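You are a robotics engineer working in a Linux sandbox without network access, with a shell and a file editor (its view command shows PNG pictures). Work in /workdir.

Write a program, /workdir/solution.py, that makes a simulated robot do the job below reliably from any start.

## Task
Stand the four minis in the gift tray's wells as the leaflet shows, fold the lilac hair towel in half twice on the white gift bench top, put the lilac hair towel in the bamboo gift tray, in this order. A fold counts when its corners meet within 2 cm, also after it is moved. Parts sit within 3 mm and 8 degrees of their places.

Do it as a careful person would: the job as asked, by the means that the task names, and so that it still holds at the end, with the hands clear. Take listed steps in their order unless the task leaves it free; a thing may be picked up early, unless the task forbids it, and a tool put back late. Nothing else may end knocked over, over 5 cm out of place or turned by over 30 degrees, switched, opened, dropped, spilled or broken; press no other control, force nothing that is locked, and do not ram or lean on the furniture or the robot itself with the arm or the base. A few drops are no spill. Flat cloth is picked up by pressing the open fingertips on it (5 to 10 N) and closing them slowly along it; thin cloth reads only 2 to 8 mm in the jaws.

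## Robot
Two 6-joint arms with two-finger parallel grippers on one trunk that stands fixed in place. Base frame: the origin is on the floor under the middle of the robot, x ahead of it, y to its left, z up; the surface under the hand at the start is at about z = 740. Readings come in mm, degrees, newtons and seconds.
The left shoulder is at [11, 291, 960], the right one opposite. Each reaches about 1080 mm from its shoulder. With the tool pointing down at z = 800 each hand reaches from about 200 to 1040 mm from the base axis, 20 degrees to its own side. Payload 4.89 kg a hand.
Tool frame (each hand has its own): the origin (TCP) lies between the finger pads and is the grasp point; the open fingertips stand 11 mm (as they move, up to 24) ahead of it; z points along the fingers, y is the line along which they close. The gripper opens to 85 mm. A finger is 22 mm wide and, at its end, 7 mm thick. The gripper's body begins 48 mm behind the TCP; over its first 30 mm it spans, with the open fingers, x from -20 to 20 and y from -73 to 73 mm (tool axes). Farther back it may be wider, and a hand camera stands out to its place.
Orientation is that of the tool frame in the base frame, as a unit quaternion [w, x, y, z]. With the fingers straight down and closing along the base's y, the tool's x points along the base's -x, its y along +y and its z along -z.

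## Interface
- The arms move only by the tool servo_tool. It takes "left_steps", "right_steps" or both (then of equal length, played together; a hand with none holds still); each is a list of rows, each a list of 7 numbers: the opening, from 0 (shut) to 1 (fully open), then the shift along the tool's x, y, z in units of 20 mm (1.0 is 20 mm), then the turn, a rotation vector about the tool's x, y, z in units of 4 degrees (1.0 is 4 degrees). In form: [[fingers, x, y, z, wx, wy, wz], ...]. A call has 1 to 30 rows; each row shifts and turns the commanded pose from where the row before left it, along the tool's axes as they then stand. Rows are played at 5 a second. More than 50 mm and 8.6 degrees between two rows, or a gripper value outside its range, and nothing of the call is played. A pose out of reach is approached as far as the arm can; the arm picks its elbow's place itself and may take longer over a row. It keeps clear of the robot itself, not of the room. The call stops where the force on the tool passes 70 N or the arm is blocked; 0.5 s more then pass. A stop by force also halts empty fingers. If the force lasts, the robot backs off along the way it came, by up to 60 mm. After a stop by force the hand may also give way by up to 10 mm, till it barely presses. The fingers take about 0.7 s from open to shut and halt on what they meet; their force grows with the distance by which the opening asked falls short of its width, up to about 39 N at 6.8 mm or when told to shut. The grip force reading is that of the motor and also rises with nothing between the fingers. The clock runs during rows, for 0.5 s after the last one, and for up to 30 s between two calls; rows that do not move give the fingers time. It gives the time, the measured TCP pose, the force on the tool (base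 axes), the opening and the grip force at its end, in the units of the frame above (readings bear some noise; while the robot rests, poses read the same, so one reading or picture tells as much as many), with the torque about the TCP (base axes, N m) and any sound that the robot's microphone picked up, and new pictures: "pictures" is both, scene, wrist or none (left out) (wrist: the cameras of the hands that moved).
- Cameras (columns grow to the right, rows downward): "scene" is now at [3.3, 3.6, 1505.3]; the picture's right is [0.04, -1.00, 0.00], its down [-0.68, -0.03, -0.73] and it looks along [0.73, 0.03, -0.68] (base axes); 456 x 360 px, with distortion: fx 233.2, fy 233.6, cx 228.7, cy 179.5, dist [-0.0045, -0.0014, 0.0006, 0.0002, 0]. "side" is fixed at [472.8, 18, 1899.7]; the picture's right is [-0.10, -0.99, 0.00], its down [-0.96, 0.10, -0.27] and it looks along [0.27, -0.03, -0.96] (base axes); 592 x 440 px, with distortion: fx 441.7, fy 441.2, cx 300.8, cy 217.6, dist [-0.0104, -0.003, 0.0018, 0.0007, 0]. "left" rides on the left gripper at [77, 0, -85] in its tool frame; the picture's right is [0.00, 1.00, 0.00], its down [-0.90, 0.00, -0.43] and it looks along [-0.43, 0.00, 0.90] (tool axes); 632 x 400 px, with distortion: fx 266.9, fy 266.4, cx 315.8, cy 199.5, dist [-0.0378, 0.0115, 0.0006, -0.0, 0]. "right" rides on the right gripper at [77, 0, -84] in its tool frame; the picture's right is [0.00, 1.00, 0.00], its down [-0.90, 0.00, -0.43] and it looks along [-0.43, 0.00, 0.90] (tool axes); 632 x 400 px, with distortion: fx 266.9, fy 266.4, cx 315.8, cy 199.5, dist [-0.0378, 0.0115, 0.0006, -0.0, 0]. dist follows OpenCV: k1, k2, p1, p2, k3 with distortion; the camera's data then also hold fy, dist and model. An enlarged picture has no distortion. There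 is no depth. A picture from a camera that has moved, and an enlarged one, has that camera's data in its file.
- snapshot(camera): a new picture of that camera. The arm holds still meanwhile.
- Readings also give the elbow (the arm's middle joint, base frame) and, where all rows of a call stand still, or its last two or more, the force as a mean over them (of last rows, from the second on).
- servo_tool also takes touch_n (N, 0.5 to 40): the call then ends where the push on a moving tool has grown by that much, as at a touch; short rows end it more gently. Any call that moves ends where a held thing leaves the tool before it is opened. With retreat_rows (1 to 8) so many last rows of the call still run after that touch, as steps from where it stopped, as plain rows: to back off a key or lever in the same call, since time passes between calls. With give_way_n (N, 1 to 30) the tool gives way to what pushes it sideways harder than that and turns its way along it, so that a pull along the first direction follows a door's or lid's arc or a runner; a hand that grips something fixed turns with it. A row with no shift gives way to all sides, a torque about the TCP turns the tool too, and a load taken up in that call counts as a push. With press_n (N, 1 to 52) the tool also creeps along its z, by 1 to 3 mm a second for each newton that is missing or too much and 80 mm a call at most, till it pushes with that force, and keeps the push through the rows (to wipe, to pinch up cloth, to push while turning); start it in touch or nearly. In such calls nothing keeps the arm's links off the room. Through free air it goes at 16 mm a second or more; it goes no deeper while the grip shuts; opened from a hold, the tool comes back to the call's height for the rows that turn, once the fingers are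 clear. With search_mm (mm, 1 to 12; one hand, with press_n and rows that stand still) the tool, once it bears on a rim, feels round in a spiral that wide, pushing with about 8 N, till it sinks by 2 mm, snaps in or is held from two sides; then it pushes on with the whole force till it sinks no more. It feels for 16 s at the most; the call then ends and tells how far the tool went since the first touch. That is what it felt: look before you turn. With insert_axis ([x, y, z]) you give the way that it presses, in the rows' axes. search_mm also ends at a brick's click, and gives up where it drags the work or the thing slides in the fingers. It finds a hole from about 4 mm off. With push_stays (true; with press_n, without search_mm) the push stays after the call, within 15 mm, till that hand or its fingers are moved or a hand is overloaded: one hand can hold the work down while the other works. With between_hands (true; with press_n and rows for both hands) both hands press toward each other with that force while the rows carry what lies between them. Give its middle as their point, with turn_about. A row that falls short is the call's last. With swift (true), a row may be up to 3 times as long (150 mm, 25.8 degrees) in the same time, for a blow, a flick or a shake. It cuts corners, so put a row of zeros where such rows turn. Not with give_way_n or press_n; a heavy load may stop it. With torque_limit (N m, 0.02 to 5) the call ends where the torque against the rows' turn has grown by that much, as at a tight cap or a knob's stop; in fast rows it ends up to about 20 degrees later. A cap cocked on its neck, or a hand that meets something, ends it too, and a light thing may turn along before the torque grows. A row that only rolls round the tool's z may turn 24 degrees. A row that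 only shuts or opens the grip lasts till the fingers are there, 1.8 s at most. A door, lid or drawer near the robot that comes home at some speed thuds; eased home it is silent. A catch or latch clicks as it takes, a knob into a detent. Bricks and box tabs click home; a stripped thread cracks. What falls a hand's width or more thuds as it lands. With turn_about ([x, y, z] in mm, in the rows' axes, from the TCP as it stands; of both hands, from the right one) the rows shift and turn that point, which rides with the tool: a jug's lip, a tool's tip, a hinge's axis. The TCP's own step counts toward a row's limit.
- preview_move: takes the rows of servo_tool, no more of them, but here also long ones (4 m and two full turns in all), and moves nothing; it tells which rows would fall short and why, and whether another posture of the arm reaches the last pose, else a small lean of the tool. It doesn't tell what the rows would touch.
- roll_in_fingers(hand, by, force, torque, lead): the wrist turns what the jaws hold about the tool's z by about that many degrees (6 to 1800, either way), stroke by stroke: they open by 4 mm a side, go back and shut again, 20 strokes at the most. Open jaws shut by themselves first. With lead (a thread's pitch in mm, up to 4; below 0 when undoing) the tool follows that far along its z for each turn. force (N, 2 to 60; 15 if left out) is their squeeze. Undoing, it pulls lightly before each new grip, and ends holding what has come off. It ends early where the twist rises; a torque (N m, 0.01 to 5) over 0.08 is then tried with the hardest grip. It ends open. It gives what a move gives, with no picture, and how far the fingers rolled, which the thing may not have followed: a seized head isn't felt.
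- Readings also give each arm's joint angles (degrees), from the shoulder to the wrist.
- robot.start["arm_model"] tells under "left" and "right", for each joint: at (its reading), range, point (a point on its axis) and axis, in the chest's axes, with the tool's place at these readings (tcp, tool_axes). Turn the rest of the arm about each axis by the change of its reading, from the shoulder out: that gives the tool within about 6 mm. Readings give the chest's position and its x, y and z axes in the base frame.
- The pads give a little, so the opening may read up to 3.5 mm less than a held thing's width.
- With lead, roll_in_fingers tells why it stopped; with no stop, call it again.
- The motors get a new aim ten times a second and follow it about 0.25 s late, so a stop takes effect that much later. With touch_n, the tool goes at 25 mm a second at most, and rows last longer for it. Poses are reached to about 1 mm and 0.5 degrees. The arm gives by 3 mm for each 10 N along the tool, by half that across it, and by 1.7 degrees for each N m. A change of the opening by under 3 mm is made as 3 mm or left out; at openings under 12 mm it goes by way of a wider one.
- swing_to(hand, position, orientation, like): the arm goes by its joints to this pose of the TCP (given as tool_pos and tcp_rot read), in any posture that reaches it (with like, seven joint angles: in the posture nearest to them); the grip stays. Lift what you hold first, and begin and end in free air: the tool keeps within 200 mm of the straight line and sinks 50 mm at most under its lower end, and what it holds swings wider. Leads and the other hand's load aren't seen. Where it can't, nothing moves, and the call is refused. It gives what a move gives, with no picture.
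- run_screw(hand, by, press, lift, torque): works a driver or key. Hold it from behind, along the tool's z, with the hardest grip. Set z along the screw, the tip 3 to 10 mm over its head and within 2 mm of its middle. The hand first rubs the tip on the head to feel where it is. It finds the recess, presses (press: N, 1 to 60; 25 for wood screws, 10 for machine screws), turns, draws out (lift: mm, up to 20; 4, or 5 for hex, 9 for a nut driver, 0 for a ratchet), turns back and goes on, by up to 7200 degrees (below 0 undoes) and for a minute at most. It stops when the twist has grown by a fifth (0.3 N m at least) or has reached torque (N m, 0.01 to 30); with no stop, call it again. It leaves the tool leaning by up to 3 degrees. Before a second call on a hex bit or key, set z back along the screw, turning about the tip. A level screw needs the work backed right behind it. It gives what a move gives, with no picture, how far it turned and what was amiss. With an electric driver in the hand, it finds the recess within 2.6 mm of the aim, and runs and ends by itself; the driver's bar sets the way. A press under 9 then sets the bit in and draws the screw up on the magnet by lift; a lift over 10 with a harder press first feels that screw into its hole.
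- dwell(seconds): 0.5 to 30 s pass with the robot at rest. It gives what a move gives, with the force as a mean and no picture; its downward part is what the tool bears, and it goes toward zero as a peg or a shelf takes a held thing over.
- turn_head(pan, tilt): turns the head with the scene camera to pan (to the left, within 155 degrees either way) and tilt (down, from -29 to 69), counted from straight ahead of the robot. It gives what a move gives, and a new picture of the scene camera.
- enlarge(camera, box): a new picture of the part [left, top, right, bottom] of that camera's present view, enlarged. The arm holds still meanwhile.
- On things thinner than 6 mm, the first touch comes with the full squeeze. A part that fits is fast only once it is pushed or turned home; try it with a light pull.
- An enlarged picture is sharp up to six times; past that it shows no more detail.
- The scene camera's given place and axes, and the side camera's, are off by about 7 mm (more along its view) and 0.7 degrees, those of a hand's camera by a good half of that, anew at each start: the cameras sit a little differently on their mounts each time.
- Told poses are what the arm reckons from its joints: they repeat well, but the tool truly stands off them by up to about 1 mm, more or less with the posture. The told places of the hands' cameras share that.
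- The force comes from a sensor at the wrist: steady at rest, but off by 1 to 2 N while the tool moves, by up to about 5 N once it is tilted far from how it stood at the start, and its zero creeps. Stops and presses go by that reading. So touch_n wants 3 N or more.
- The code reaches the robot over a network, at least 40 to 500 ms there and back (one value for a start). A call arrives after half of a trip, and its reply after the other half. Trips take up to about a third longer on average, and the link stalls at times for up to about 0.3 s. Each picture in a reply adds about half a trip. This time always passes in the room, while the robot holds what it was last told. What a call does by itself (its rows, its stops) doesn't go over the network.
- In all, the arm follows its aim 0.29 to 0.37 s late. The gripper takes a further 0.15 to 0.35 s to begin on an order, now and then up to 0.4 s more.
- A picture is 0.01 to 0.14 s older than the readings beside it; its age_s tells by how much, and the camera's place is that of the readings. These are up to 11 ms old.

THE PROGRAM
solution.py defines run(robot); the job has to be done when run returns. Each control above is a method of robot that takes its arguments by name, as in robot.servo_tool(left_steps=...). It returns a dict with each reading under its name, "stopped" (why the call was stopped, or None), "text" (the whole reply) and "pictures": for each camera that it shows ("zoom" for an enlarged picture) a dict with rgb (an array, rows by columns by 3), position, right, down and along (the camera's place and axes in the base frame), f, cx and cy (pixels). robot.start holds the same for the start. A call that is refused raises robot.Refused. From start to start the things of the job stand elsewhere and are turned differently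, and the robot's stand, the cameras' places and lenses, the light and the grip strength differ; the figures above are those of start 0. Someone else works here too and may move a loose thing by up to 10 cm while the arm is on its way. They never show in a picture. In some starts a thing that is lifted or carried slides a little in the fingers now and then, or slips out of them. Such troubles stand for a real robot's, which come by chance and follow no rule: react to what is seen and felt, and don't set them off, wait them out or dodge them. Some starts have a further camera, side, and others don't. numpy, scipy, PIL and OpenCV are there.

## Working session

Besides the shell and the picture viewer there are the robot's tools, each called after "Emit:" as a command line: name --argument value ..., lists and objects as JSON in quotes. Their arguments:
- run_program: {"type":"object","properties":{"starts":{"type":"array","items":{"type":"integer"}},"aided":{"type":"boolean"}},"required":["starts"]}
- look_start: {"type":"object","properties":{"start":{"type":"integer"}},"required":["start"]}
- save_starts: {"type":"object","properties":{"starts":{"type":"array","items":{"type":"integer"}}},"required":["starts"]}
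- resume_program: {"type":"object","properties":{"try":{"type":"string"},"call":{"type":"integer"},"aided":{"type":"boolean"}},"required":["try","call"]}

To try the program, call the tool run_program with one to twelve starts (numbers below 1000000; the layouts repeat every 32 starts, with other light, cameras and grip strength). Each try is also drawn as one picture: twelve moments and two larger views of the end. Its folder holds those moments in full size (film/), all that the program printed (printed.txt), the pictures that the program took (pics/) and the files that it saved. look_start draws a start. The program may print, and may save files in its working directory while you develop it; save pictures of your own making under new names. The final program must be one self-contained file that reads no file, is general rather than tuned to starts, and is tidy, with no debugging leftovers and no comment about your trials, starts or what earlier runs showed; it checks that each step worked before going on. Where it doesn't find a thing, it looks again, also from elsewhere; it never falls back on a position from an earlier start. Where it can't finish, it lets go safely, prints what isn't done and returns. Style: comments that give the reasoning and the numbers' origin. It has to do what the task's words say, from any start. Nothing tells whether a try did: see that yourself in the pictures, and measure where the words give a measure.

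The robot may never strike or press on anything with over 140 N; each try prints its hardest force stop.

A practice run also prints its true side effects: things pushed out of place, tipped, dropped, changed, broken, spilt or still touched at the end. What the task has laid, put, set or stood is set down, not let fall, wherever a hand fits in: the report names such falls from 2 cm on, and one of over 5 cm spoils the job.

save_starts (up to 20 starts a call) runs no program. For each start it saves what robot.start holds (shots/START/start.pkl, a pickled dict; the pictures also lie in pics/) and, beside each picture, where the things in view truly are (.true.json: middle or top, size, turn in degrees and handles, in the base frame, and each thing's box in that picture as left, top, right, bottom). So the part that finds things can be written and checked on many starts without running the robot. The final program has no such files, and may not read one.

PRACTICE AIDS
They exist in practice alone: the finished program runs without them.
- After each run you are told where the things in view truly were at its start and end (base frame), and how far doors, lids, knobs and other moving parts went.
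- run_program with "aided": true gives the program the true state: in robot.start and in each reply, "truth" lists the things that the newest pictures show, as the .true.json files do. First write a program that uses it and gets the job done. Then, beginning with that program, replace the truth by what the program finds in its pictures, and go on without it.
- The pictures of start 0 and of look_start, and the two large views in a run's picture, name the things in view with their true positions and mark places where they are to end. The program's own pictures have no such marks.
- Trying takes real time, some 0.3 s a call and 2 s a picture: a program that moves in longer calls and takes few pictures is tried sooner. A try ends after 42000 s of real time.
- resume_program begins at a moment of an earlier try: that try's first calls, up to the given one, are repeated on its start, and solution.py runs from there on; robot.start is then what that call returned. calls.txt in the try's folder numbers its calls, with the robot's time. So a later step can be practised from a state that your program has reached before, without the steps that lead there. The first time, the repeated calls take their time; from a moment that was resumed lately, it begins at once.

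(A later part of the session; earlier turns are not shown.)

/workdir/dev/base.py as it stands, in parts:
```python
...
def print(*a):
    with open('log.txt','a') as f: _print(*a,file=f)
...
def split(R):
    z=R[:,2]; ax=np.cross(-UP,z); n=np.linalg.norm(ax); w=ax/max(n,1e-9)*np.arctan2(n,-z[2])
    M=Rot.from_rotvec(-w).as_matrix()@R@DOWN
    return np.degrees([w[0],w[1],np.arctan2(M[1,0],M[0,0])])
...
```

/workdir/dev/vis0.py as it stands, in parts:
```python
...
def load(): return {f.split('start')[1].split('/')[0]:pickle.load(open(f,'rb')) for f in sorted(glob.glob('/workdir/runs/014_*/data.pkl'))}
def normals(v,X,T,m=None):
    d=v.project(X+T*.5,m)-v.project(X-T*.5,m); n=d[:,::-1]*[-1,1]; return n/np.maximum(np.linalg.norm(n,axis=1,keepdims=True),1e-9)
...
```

View /workdir/scratch/m.png

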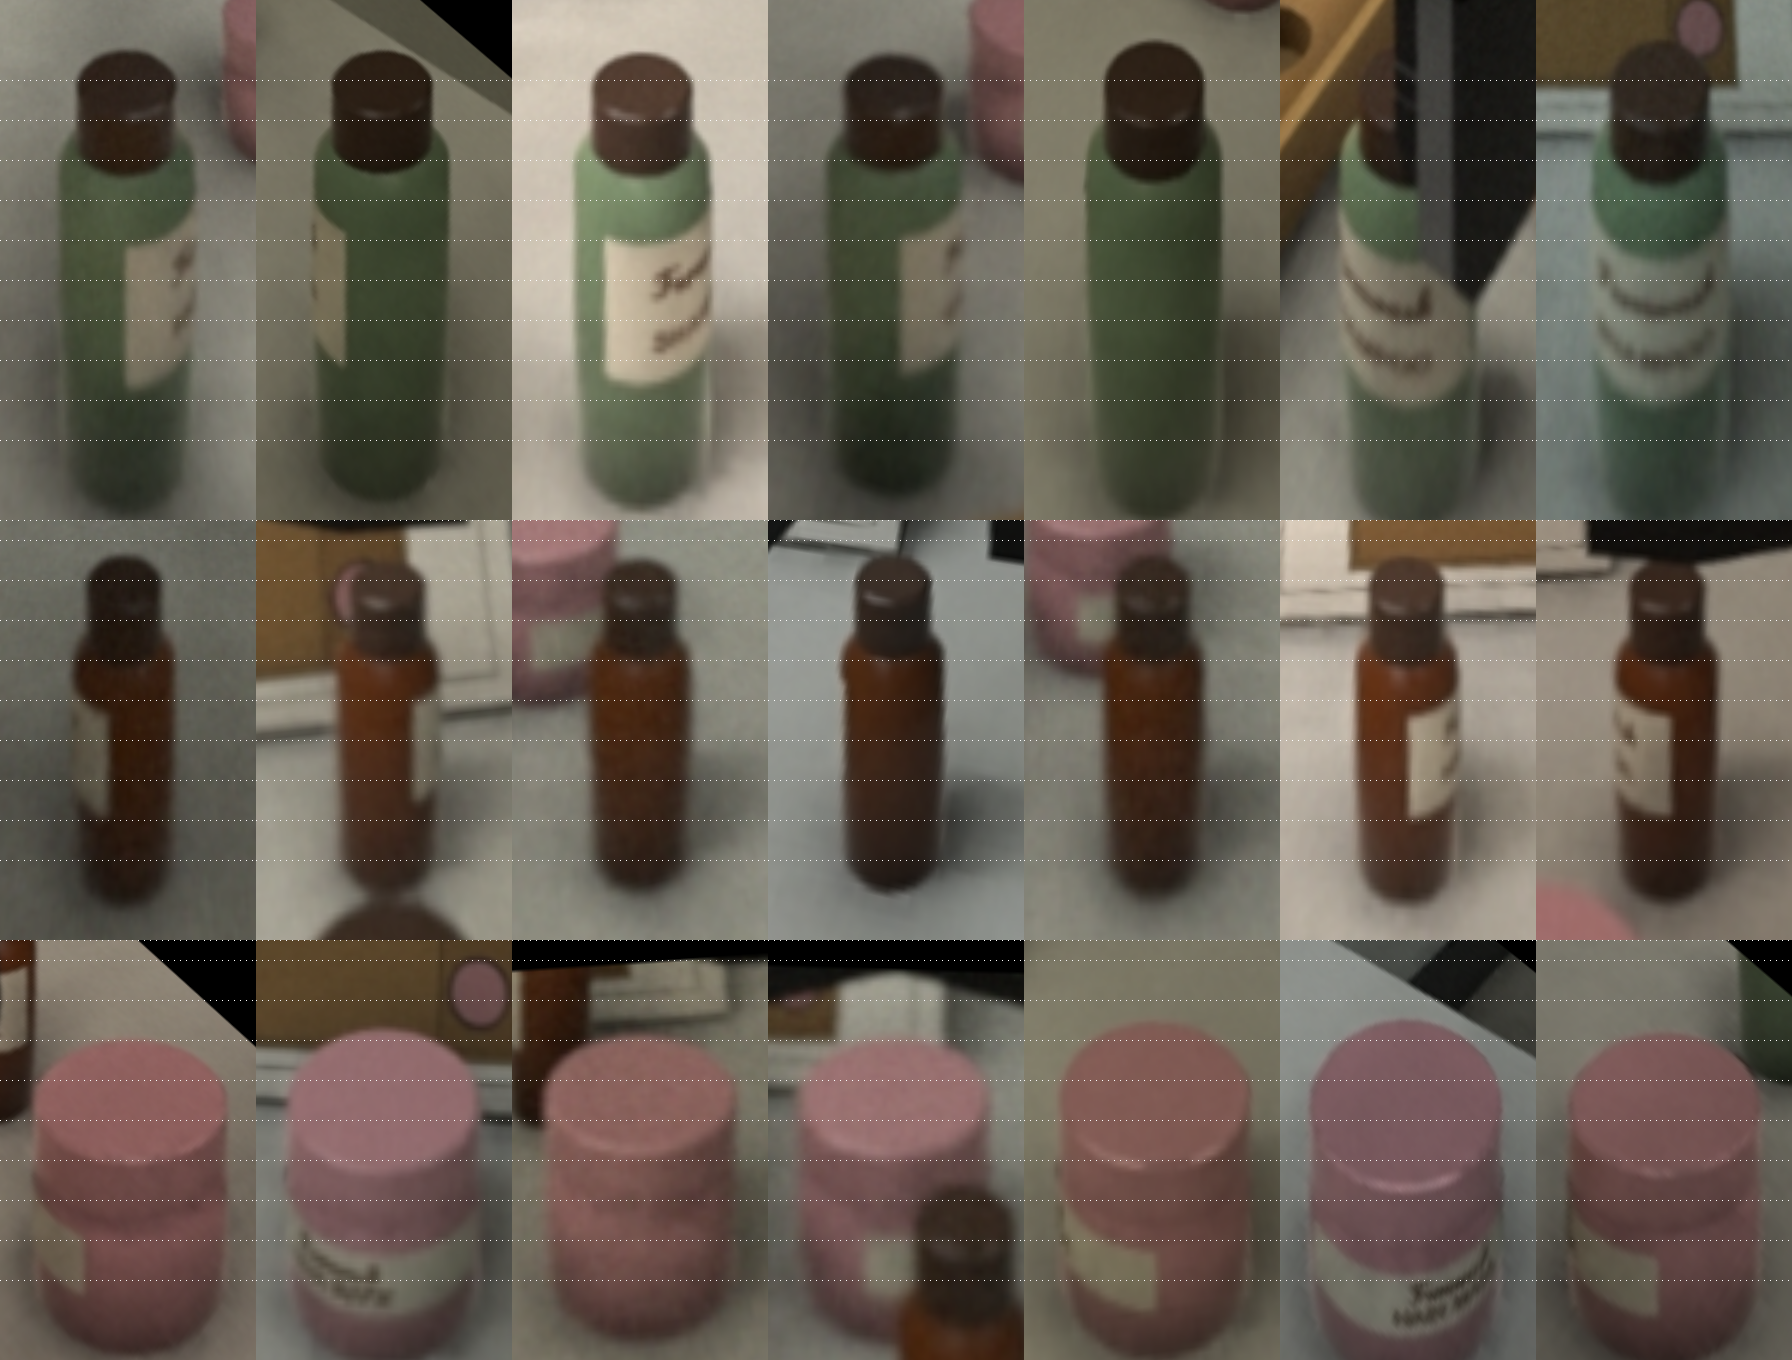

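```bash
cd /workdir && cat > src/a_geometry.py <<'EOF'
"""Packs the gift set: four minis into the tray's wells, then the towel, folded twice, into the tray.

Lengths are millimetres and angles degrees, in the base frame unless a comment says otherwise.
"""
from collections import namedtuple

import cv2
import numpy as np
from scipy.spatial.transform import Rotation

# ---------------------------------------------------------------------------------------------
# Geometry
# ---------------------------------------------------------------------------------------------

X, Y, UP = np.eye(3)
LEVEL = X + Y                      # multiplying by it drops the height
BENCH_Z = 740.0                    # the work surface, from the robot's description


class Trouble(Exception):
    """A step did not turn out as planned; the text says what was seen or felt."""


def unit(v):
    return v / np.maximum(np.linalg.norm(v, axis=-1, keepdims=True), 1e-9)


def heading(v):
    return np.degrees(np.arctan2(v[1], v[0]))


def wrap(angle, period=360.0):
    return (angle + period / 2) % period - period / 2


def cos(angle):
    return np.cos(np.radians(angle))


def sin(angle):
    return np.sin(np.radians(angle))


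def toward(angle):
    """Level unit vector(s) with that heading."""
    return np.stack([cos(angle), sin(angle), 0.0 * np.asarray(angle)], axis=-1)


def rotation(vector):
    return Rotation.from_rotvec(np.radians(vector)).as_matrix()


def spin(angle):
    return rotation(UP * angle)


def at_height(point, z):
    return np.array([point[0], point[1], z], float)


def apart(a, b):
    """Level distance between two points."""
    return float(np.hypot(a[0] - b[0], a[1] - b[1]))
EOF
cat > src/c_camera.py <<'EOF'


# ---------------------------------------------------------------------------------------------
# Pictures
# ---------------------------------------------------------------------------------------------

class View:
    """A picture and the geometry of its camera.

    `mount` corrects the told camera pose: a shift and a rotation vector in the camera's axes.
    `tone` is the picture divided by the bench's colour, which takes out light and colour cast.
    `hidden` marks what the camera's own gripper covers.
    """

    def __init__(self, picture, mount, white=None):
        rgb = picture["rgb"].astype(np.float32)
        self.white = self.find_white(rgb) if white is None else white
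        self.tone = rgb / self.white
        self.size = np.array(rgb.shape[1::-1])
        self.hidden = np.zeros(rgb.shape[:2], np.float32)
        self.mount = mount
        self.told_eye = np.array(picture["position"], float)
        self.told_axes = Rotation.from_matrix(
            np.column_stack([picture[axis] for axis in ("right", "down", "along")])).as_matrix()
        self.focal = np.array([picture["f"], picture.get("fy", picture["f"])])
        self.centre = np.array([picture["cx"], picture["cy"]])
        self.distortion = np.array(picture.get("dist", np.zeros(5)), float)

    @staticmethod
    def find_white(rgb):
        """The bench is the brightest large, nearly colourless thing in sight."""
        pixels = rgb[::3, ::3].reshape(-1, 3) + 1
        pixels = pixels[(np.abs(np.log(pixels[:, ::2] / pixels[:, 1:2])) < 0.25).all(axis=1)]
        return np.median(pixels[pixels[:, 1] >= np.percentile(pixels[:, 1], 70)], axis=0)

    @property
    def eye(self):
        return self.told_eye + self.told_axes @ self.mount[:3]

    def project(self, points, mount=None):
        mount = self.mount if mount is None else mount
        local = ((points - self.told_eye) @ self.told_axes - mount[:3]) @ rotation(mount[3:])
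        depth = np.maximum(local[..., 2], 1.0)
        x, y = local[..., 0] / depth, local[..., 1] / depth
        r2 = np.minimum(x * x + y * y, 3.0)     # the lens polynomial holds only inside the picture
        k1, k2, p1, p2, k3 = self.distortion
        gain = 1 + r2 * (k1 + r2 * (k2 + r2 * k3))
        return self.centre + self.focal * np.stack(
            [x * gain + 2 * p1 * x * y + p2 * (r2 + 2 * x * x),
             y * gain + 2 * p2 * x * y + p1 * (r2 + 2 * y * y)], axis=-1)

    def on_plane(self, pixels, z):
        """Where the rays through these pixels meet the level plane at height z."""
        ideal = cv2.undistortPoints(((pixels - self.centre) / self.focal).reshape(-1, 1, 2),
                                    np.eye(3), self.distortion).reshape(-1, 2)
        rays = np.c_[ideal, np.ones(len(ideal))] @ (self.told_axes @ rotation(self.mount[3:])).T
        return self.eye + rays * ((z - self.eye[2]) / np.minimum(rays[:, 2:], -1e-6))

    def scale(self, point):
        """Pixels to the millimetre at that point."""
        return self.focal[0] / max((point - self.eye) @ self.told_axes[:, 2], 1.0)

    def shows(self, pixels):
        inside = ((pixels > 1) & (pixels < self.size - 2)).all(axis=-1)
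        return inside & (sample(self.hidden, pixels) == 0)

    def hide(self, points):
        """Marks the convex body with these corners as standing in the way."""
        corners = np.clip(self.project(points), -2e4, 2e4).astype(np.int32)
        cv2.fillConvexPoly(self.hidden, cv2.convexHull(corners), 1.0)


def sample(image, pixels):
    """The image at fractional pixels (any shape ending in 2); zero outside of it."""
    flat = pixels.reshape(-1, 2).astype(np.float32)
    count = len(flat)
    grid = np.vstack([flat, np.zeros((512 - count % 512, 2), np.float32)]).reshape(-1, 512, 2)
    values = cv2.remap(image, grid, None, cv2.INTER_LINEAR)     # OpenCV wants a map with short sides
    return values.reshape(-1, *image.shape[2:])[:count].reshape(pixels.shape[:-1] + image.shape[2:])


def ramp(value, zero, one):
    return np.clip((value - zero) / (one - zero), 0, 1)


def tints(tone):
    """Brightness, and the logarithms of red and of blue over green, which shade barely changes."""
    logs = np.log(tone + 0.05)
    return tone.max(axis=-1), logs[..., 0] - logs[..., 1], logs[..., 2] - logs[..., 1]


def is_wood(tone):
    _, red, blue = tints(tone)
    return ramp(red - blue, 0.2, 0.55) * ramp(blue, -0.05, -0.25)


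# A model's outline in one view: `pixels(x)` gives its points for the parameters x, `normals` point
# outward, and `inside` tells the inner side by its colour (None: any step in colour will do).
Outline = namedtuple("Outline", "view pixels normals inside")


def find_edges(outline, pixels, reach):
    """The strongest step along each normal within `reach` pixels, and whether it can be used."""
    offsets = np.arange(-reach - 1.5, reach + 1.6, 0.5)
    lines = pixels[:, None] + outline.normals[:, None] * offsets[:, None]
    tones = sample(outline.view.tone, lines)
    if outline.inside is None:
        steps = np.linalg.norm(tones[:, :-4] - tones[:, 4:], axis=2) / 0.05
    else:
        share = outline.inside(tones)
        steps = (share[:, :-4] - share[:, 4:]) / 0.3
    peak = np.argmax(steps, axis=1)
    inner = np.clip(peak, 1, steps.shape[1] - 2)
    before, top, after = (steps[np.arange(len(peak)), inner + i] for i in (-1, 0, 1))
    shift = offsets[inner + 2] + 0.25 * (before - after) / np.minimum(before - 2 * top + after, -1e-6)
    visible = outline.view.shows(lines).all(axis=1)
    found = visible & (peak == inner) & (top > 1)
    return pixels + outline.normals * np.where(found, shift, 0)[:, None], found, visible


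def fit(outlines, start, spread, reaches):
    """Moves a model's parameters until its outlines lie on edges in the pictures.

    `outlines(x, reach)` lists them, `spread` is how far each parameter may be expected from
    `start`, and `reaches` are the shrinking search ranges in pixels. Returns the parameters and
    the share of the visible outline that ends within a pixel of an edge.
    """
    start, stiffness = np.array(start, float), np.array(spread, float) ** -2
    x = start.copy()
    for reach in reaches:
        matches = [(o, *find_edges(o, o.pixels(x), reach)) for o in outlines(x, reach)]

        def misses(params):
            return np.concatenate([((o.pixels(params) - edges) * o.normals).sum(axis=1)[found]
                                   for o, edges, found, _ in matches])

        miss = misses(x)
        slopes = np.stack([(misses(x + 1e-3 * e) - miss) / 1e-3 for e in np.eye(len(x))], axis=1)
        for scale in np.geomspace(reach, max(reach / 8, 0.3), 6):
            weights = 1 / (1 + (miss / scale) ** 2)     # Cauchy weights let stray edges go
            x = x - np.linalg.solve(slopes.T @ (slopes * weights[:, None]) + np.diag(stiffness),
                                    slopes.T @ (weights * miss) + stiffness * (x - start))
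            miss = misses(x)
    visible = sum(int(match[3].sum()) for match in matches)
    return x, float((np.abs(miss) < 1).sum()) / max(visible, 20)
EOF
cat > scratch/t2.py <<'EOF'
exec(open('/workdir/src/a_geometry.py').read()+open('/workdir/src/c_camera.py').read())
import pickle,glob
np.set_printoptions(precision=2,suppress=True,linewidth=220)
A={f.split('start')[1].split('/')[0]:pickle.load(open(f,'rb')) for f in sorted(glob.glob('/workdir/runs/014_*/data.pkl'))}
cal=pickle.load(open('/workdir/scratch/cal.pkl','rb'))
ANG=toward(np.arange(0,360,5.))
def parts(P,H):
    R,z1,z2,rc,bev,ct=P
    return [np.vstack([ANG*r+UP*z for r,z in rings]) for rings in ([(R-bev,0),(R,bev),(R,z1),(rc,z2)],[(rc,z2),(rc,H-ct),(rc-ct,H)])]
def outl(views,H):
    def f(x,reach):
        out=[]
        for v in views:
            ps=parts(x[3:],H); uv=[v.project(p+x[:3]).astype(np.float32) for p in ps]; hs=[cv2.convexHull(u,returnPoints=False)[:,0] for u in uv]
            for k in (0,1):
                h=np.r_[hs[k],hs[k][0]]; u=uv[k][h]; L=np.r_[0,np.cumsum(np.linalg.norm(np.diff(u,axis=0),axis=1))]; s=np.arange(0,L[-1],2.)
                t=np.interp(s,L,np.arange(len(h))); i=t.astype(int); t=(t-i)[:,None]; n=unit((u[i+1]-u[i])[:,::-1]*[1,-1]); q=u[i]*(1-t)+u[i+1]*t
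                keep=np.array([k==1 or cv2.pointPolygonTest(uv[1][hs[1]],tuple(map(float,p)),True)<-2 for p in q]); i,t,n=i[keep],t[keep],n[keep]
                if len(i): out.append(Outline(v,lambda x,v=v,k=k,h=h,i=i,t=t:v.project((lambda p:p[h[i]]*(1-t)+p[h[i+1]]*t)(parts(x[3:],H)[k])+x[:3]),n,None))
        return out
    return f
P0={'green':(89,[17,70,75,12,1.5,1]),'orange':(89,[17,70,75,12,1.5,1]),'brown':(69,[13,50,55,9,1.5,1]),'pink':(46,[24,30,32,23,1.5,1])}
rows=[]; cols={}
for kind,(H,P) in P0.items():
    Ps=[]; acc=0; wt=0
    for s,(D,T) in A.items():
        t=[t for k,t in T.items() if k.startswith(kind)][0]; c=np.array([*t['centre'][:2],740])
        vs=[View(D[i][1],cal[s][3:9]) for i in range(7,12)]; vs=[v for v in vs if v.shows(v.project(np.array([c,c+UP*H]))).all() and v.project(c+UP*H)[1]<260]
        x,q=fit(outl(vs,H),np.r_[c,P],[5,5,1,.01,.01,.01,.01,.01,.01],(4,2))
        x,q=fit(outl(vs,H),x,[5,5,1,1,3,3,1,1,1],(2,2)); Ps.append(np.r_[x[:3]-c,x[3:],q])
        for v in vs+[View(D[2][1],cal[s][9:15])]:
            a,z=np.meshgrid(np.arange(-180,180,1.),np.arange(H-15,0,-.5)); n=toward(a+t['yaw']-90); p=x[:3]+n*P[0]+z[...,None]*UP
            w=np.clip((unit(v.eye-p)*n).sum(-1)-.15,0,1)[...,None]; tn=sample(v.tone,v.project(p)); acc=acc+tn*w; wt=wt+w
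            m=(w[...,0]>.05)&(abs(a)>100)&(z>8)
            if m.sum()>50: cols.setdefault(kind,[]).append(np.median(np.stack(tints(tn[m]),1),0))
            cols.setdefault(kind+'cap',[]).append(np.median(np.stack(tints(sample(v.tone,v.project(x[:3]+UP*H+ANG*5))),1),0))
            m=(w[...,0]>.05)&(abs(a)<60)&(abs(z-(H-14)*.5)<5)
            if m.sum()>50: cols.setdefault(kind+'label',[]).append(np.median(np.stack(tints(tn[m]),1),0))
    print(kind,np.median(Ps,0),np.std(Ps,0))
    im=acc/np.maximum(wt,1e-6); rows.append(np.clip(im*220,0,255).astype(np.uint8)[...,::-1])
    _,r,b=tints(im); sat=np.hypot(r,b); zz=np.arange(H-15,0,-.5); mid=abs(zz-(H-14)*.5)<4; pr=sat[mid].mean(0); th=(np.median(pr[130:230])+np.median(np.r_[pr[:70],pr[-70:]]))/2; k=np.where(pr<th)[0]-180
    pz=sat[:,np.r_[115:130,230:245]].mean(1); print('  label',k.min(),k.max(),zz[pz<th].min(),zz[pz<th].max())
for s,(D,T) in A.items():
    for i in (2,4,5,6,7):
        v=View(D[i][1],cal[s][9:15] if i==2 else cal[s][3:9]); x=cal[s]; p=(np.random.rand(300,3)*2-1)*[133,133,0]@spin(x[2]).T+[x[0],x[1],772]; uv=v.project(p); uv=uv[v.shows(uv)&((uv[:,1]<245)|(i==2))]
        cols.setdefault('wood',[]).extend(np.stack(tints(sample(cv2.blur(v.tone,(3,3)),uv)),1))
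for k,c in cols.items(): print(k,len(c),*np.percentile(c,[2,10,50,90,98],axis=0).T)
cv2.imwrite('/workdir/scratch/m.png',cv2.resize(np.vstack(rows),None,fx=1.5,fy=1.5))
pickle.dump(cols,open('/workdir/scratch/cols.pkl','wb'))
im=np.full((700,700,3),255,np.uint8); C={'wood':(150,200,230),'green':(0,160,0),'orange':(0,110,255),'brown':(0,0,160),'pink':(200,100,255)}
for k in sorted(cols,key=lambda k:k!='wood'):
    for l,r,b in cols[k]: cv2.circle(im,(int(250+r*400),int(150-b*400)),2,C.get(k,(200,100,255) if k=='pinkcap' else (0,0,0) if 'cap' in k else (150,150,150)),-1)
im[150,::3]=0; im[::3,250]=0; im[350,::6]=0; im[::6,450]=0
a=cv2.imread('/workdir/scratch/m.png'); a=cv2.resize(a,(540,700)); cv2.imwrite('/workdir/scratch/m.png',np.hstack([a,im]))
EOF
python scratch/t2.py
```

```text
green [ 0.04  0.11  0.69 16.91 69.05 74.59 12.55  1.3   0.9   0.8 ] [0.43 0.54 0.3  0.08 0.81 0.62 0.17 0.16 0.32 0.05]
  label -91 91 0.5 62.5
orange [-0.19  0.04  0.95 16.9  69.06 75.03 12.54  1.48  0.83  0.85] [0.58 0.54 0.49 0.08 0.8  0.72 0.14 0.16 0.32 0.05]
  label -90 91 0.5 62.5
brown [ 0.45  0.1   0.16 12.76 50.04 55.23  9.68  1.4   1.03  0.77] [0.59 0.75 0.37 0.15 0.44 0.36 0.12 0.1  0.13 0.07]
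  label -91 93 0.5 46.0
pink [ 0.37  0.4   1.32 23.52 30.   30.47 23.66  1.69  1.51  0.7 ] [0.64 0.46 0.6  0.57 0.   1.75 0.09 0.14 0.31 0.07]
  label -92 93 0.5 27.0
green 24 [0.45 0.48 0.59 0.7  0.73] [-0.17 -0.16 -0.14 -0.12 -0.1 ] [-0.21 -0.19 -0.17 -0.15 -0.15]
greencap 29 [0.24 0.26 0.33 0.36 0.46] [0.15 0.21 0.25 0.26 0.28] [-0.21 -0.19 -0.16 -0.13 -0.07]
greenlabel 16 [0.53 0.62 0.74 0.84 0.87] [0.   0.02 0.03 0.05 0.05] [-0.1  -0.08 -0.08 -0.06 -0.06]
orange 19 [0.6  0.63 0.73 0.83 0.88] [0.29 0.31 0.34 0.38 0.38] [-0.48 -0.46 -0.36 -0.31 -0.28]
orangecap 31 [0.28 0.31 0.34 0.41 0.65] [0.08 0.18 0.23 0.26 0.27] [-0.2  -0.18 -0.14 -0.06 -0.  ]
orangelabel 16 [0.58 0.69 0.77 0.89 0.95] [0.03 0.03 0.04 0.05 0.08] [-0.11 -0.1  -0.08 -0.07 -0.06]
brown 22 [0.31 0.34 0.43 0.51 0.52] [0.22 0.23 0.3  0.41 0.43] [-0.32 -0.31 -0.19 -0.12 -0.11]
browncap 26 [0.27 0.31 0.33 0.38 0.55] [0.12 0.2  0.24 0.26 0.27] [-0.2  -0.18 -0.15 -0.1  -0.02]
brownlabel 13 [0.65 0.68 0.72 0.86 0.89] [0.02 0.03 0.04 0.05 0.07] [-0.1  -0.07 -0.07 -0.05 -0.05]
pink 18 [0.53 0.63 0.74 0.81 0.83] [0.23 0.24 0.26 0.28 0.29] [0.02 0.03 0.05 0.06 0.07]
pinkcap 32 [0.78 0.88 0.97 1.05 1.11] [0.26 0.27 0.29 0.3  0.31] [0.06 0.07 0.08 0.09 0.09]
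pinklabel 16 [0.57 0.59 0.67 0.81 0.84] [0.04 0.04 0.07 0.08 0.09] [-0.08 -0.07 -0.05 -0.03 -0.03]
wood 11169 [0.29 0.44 0.73 0.92 1.  ] [0.16 0.18 0.23 0.29 0.37] [-0.67 -0.51 -0.39 -0.28 -0.23]
```

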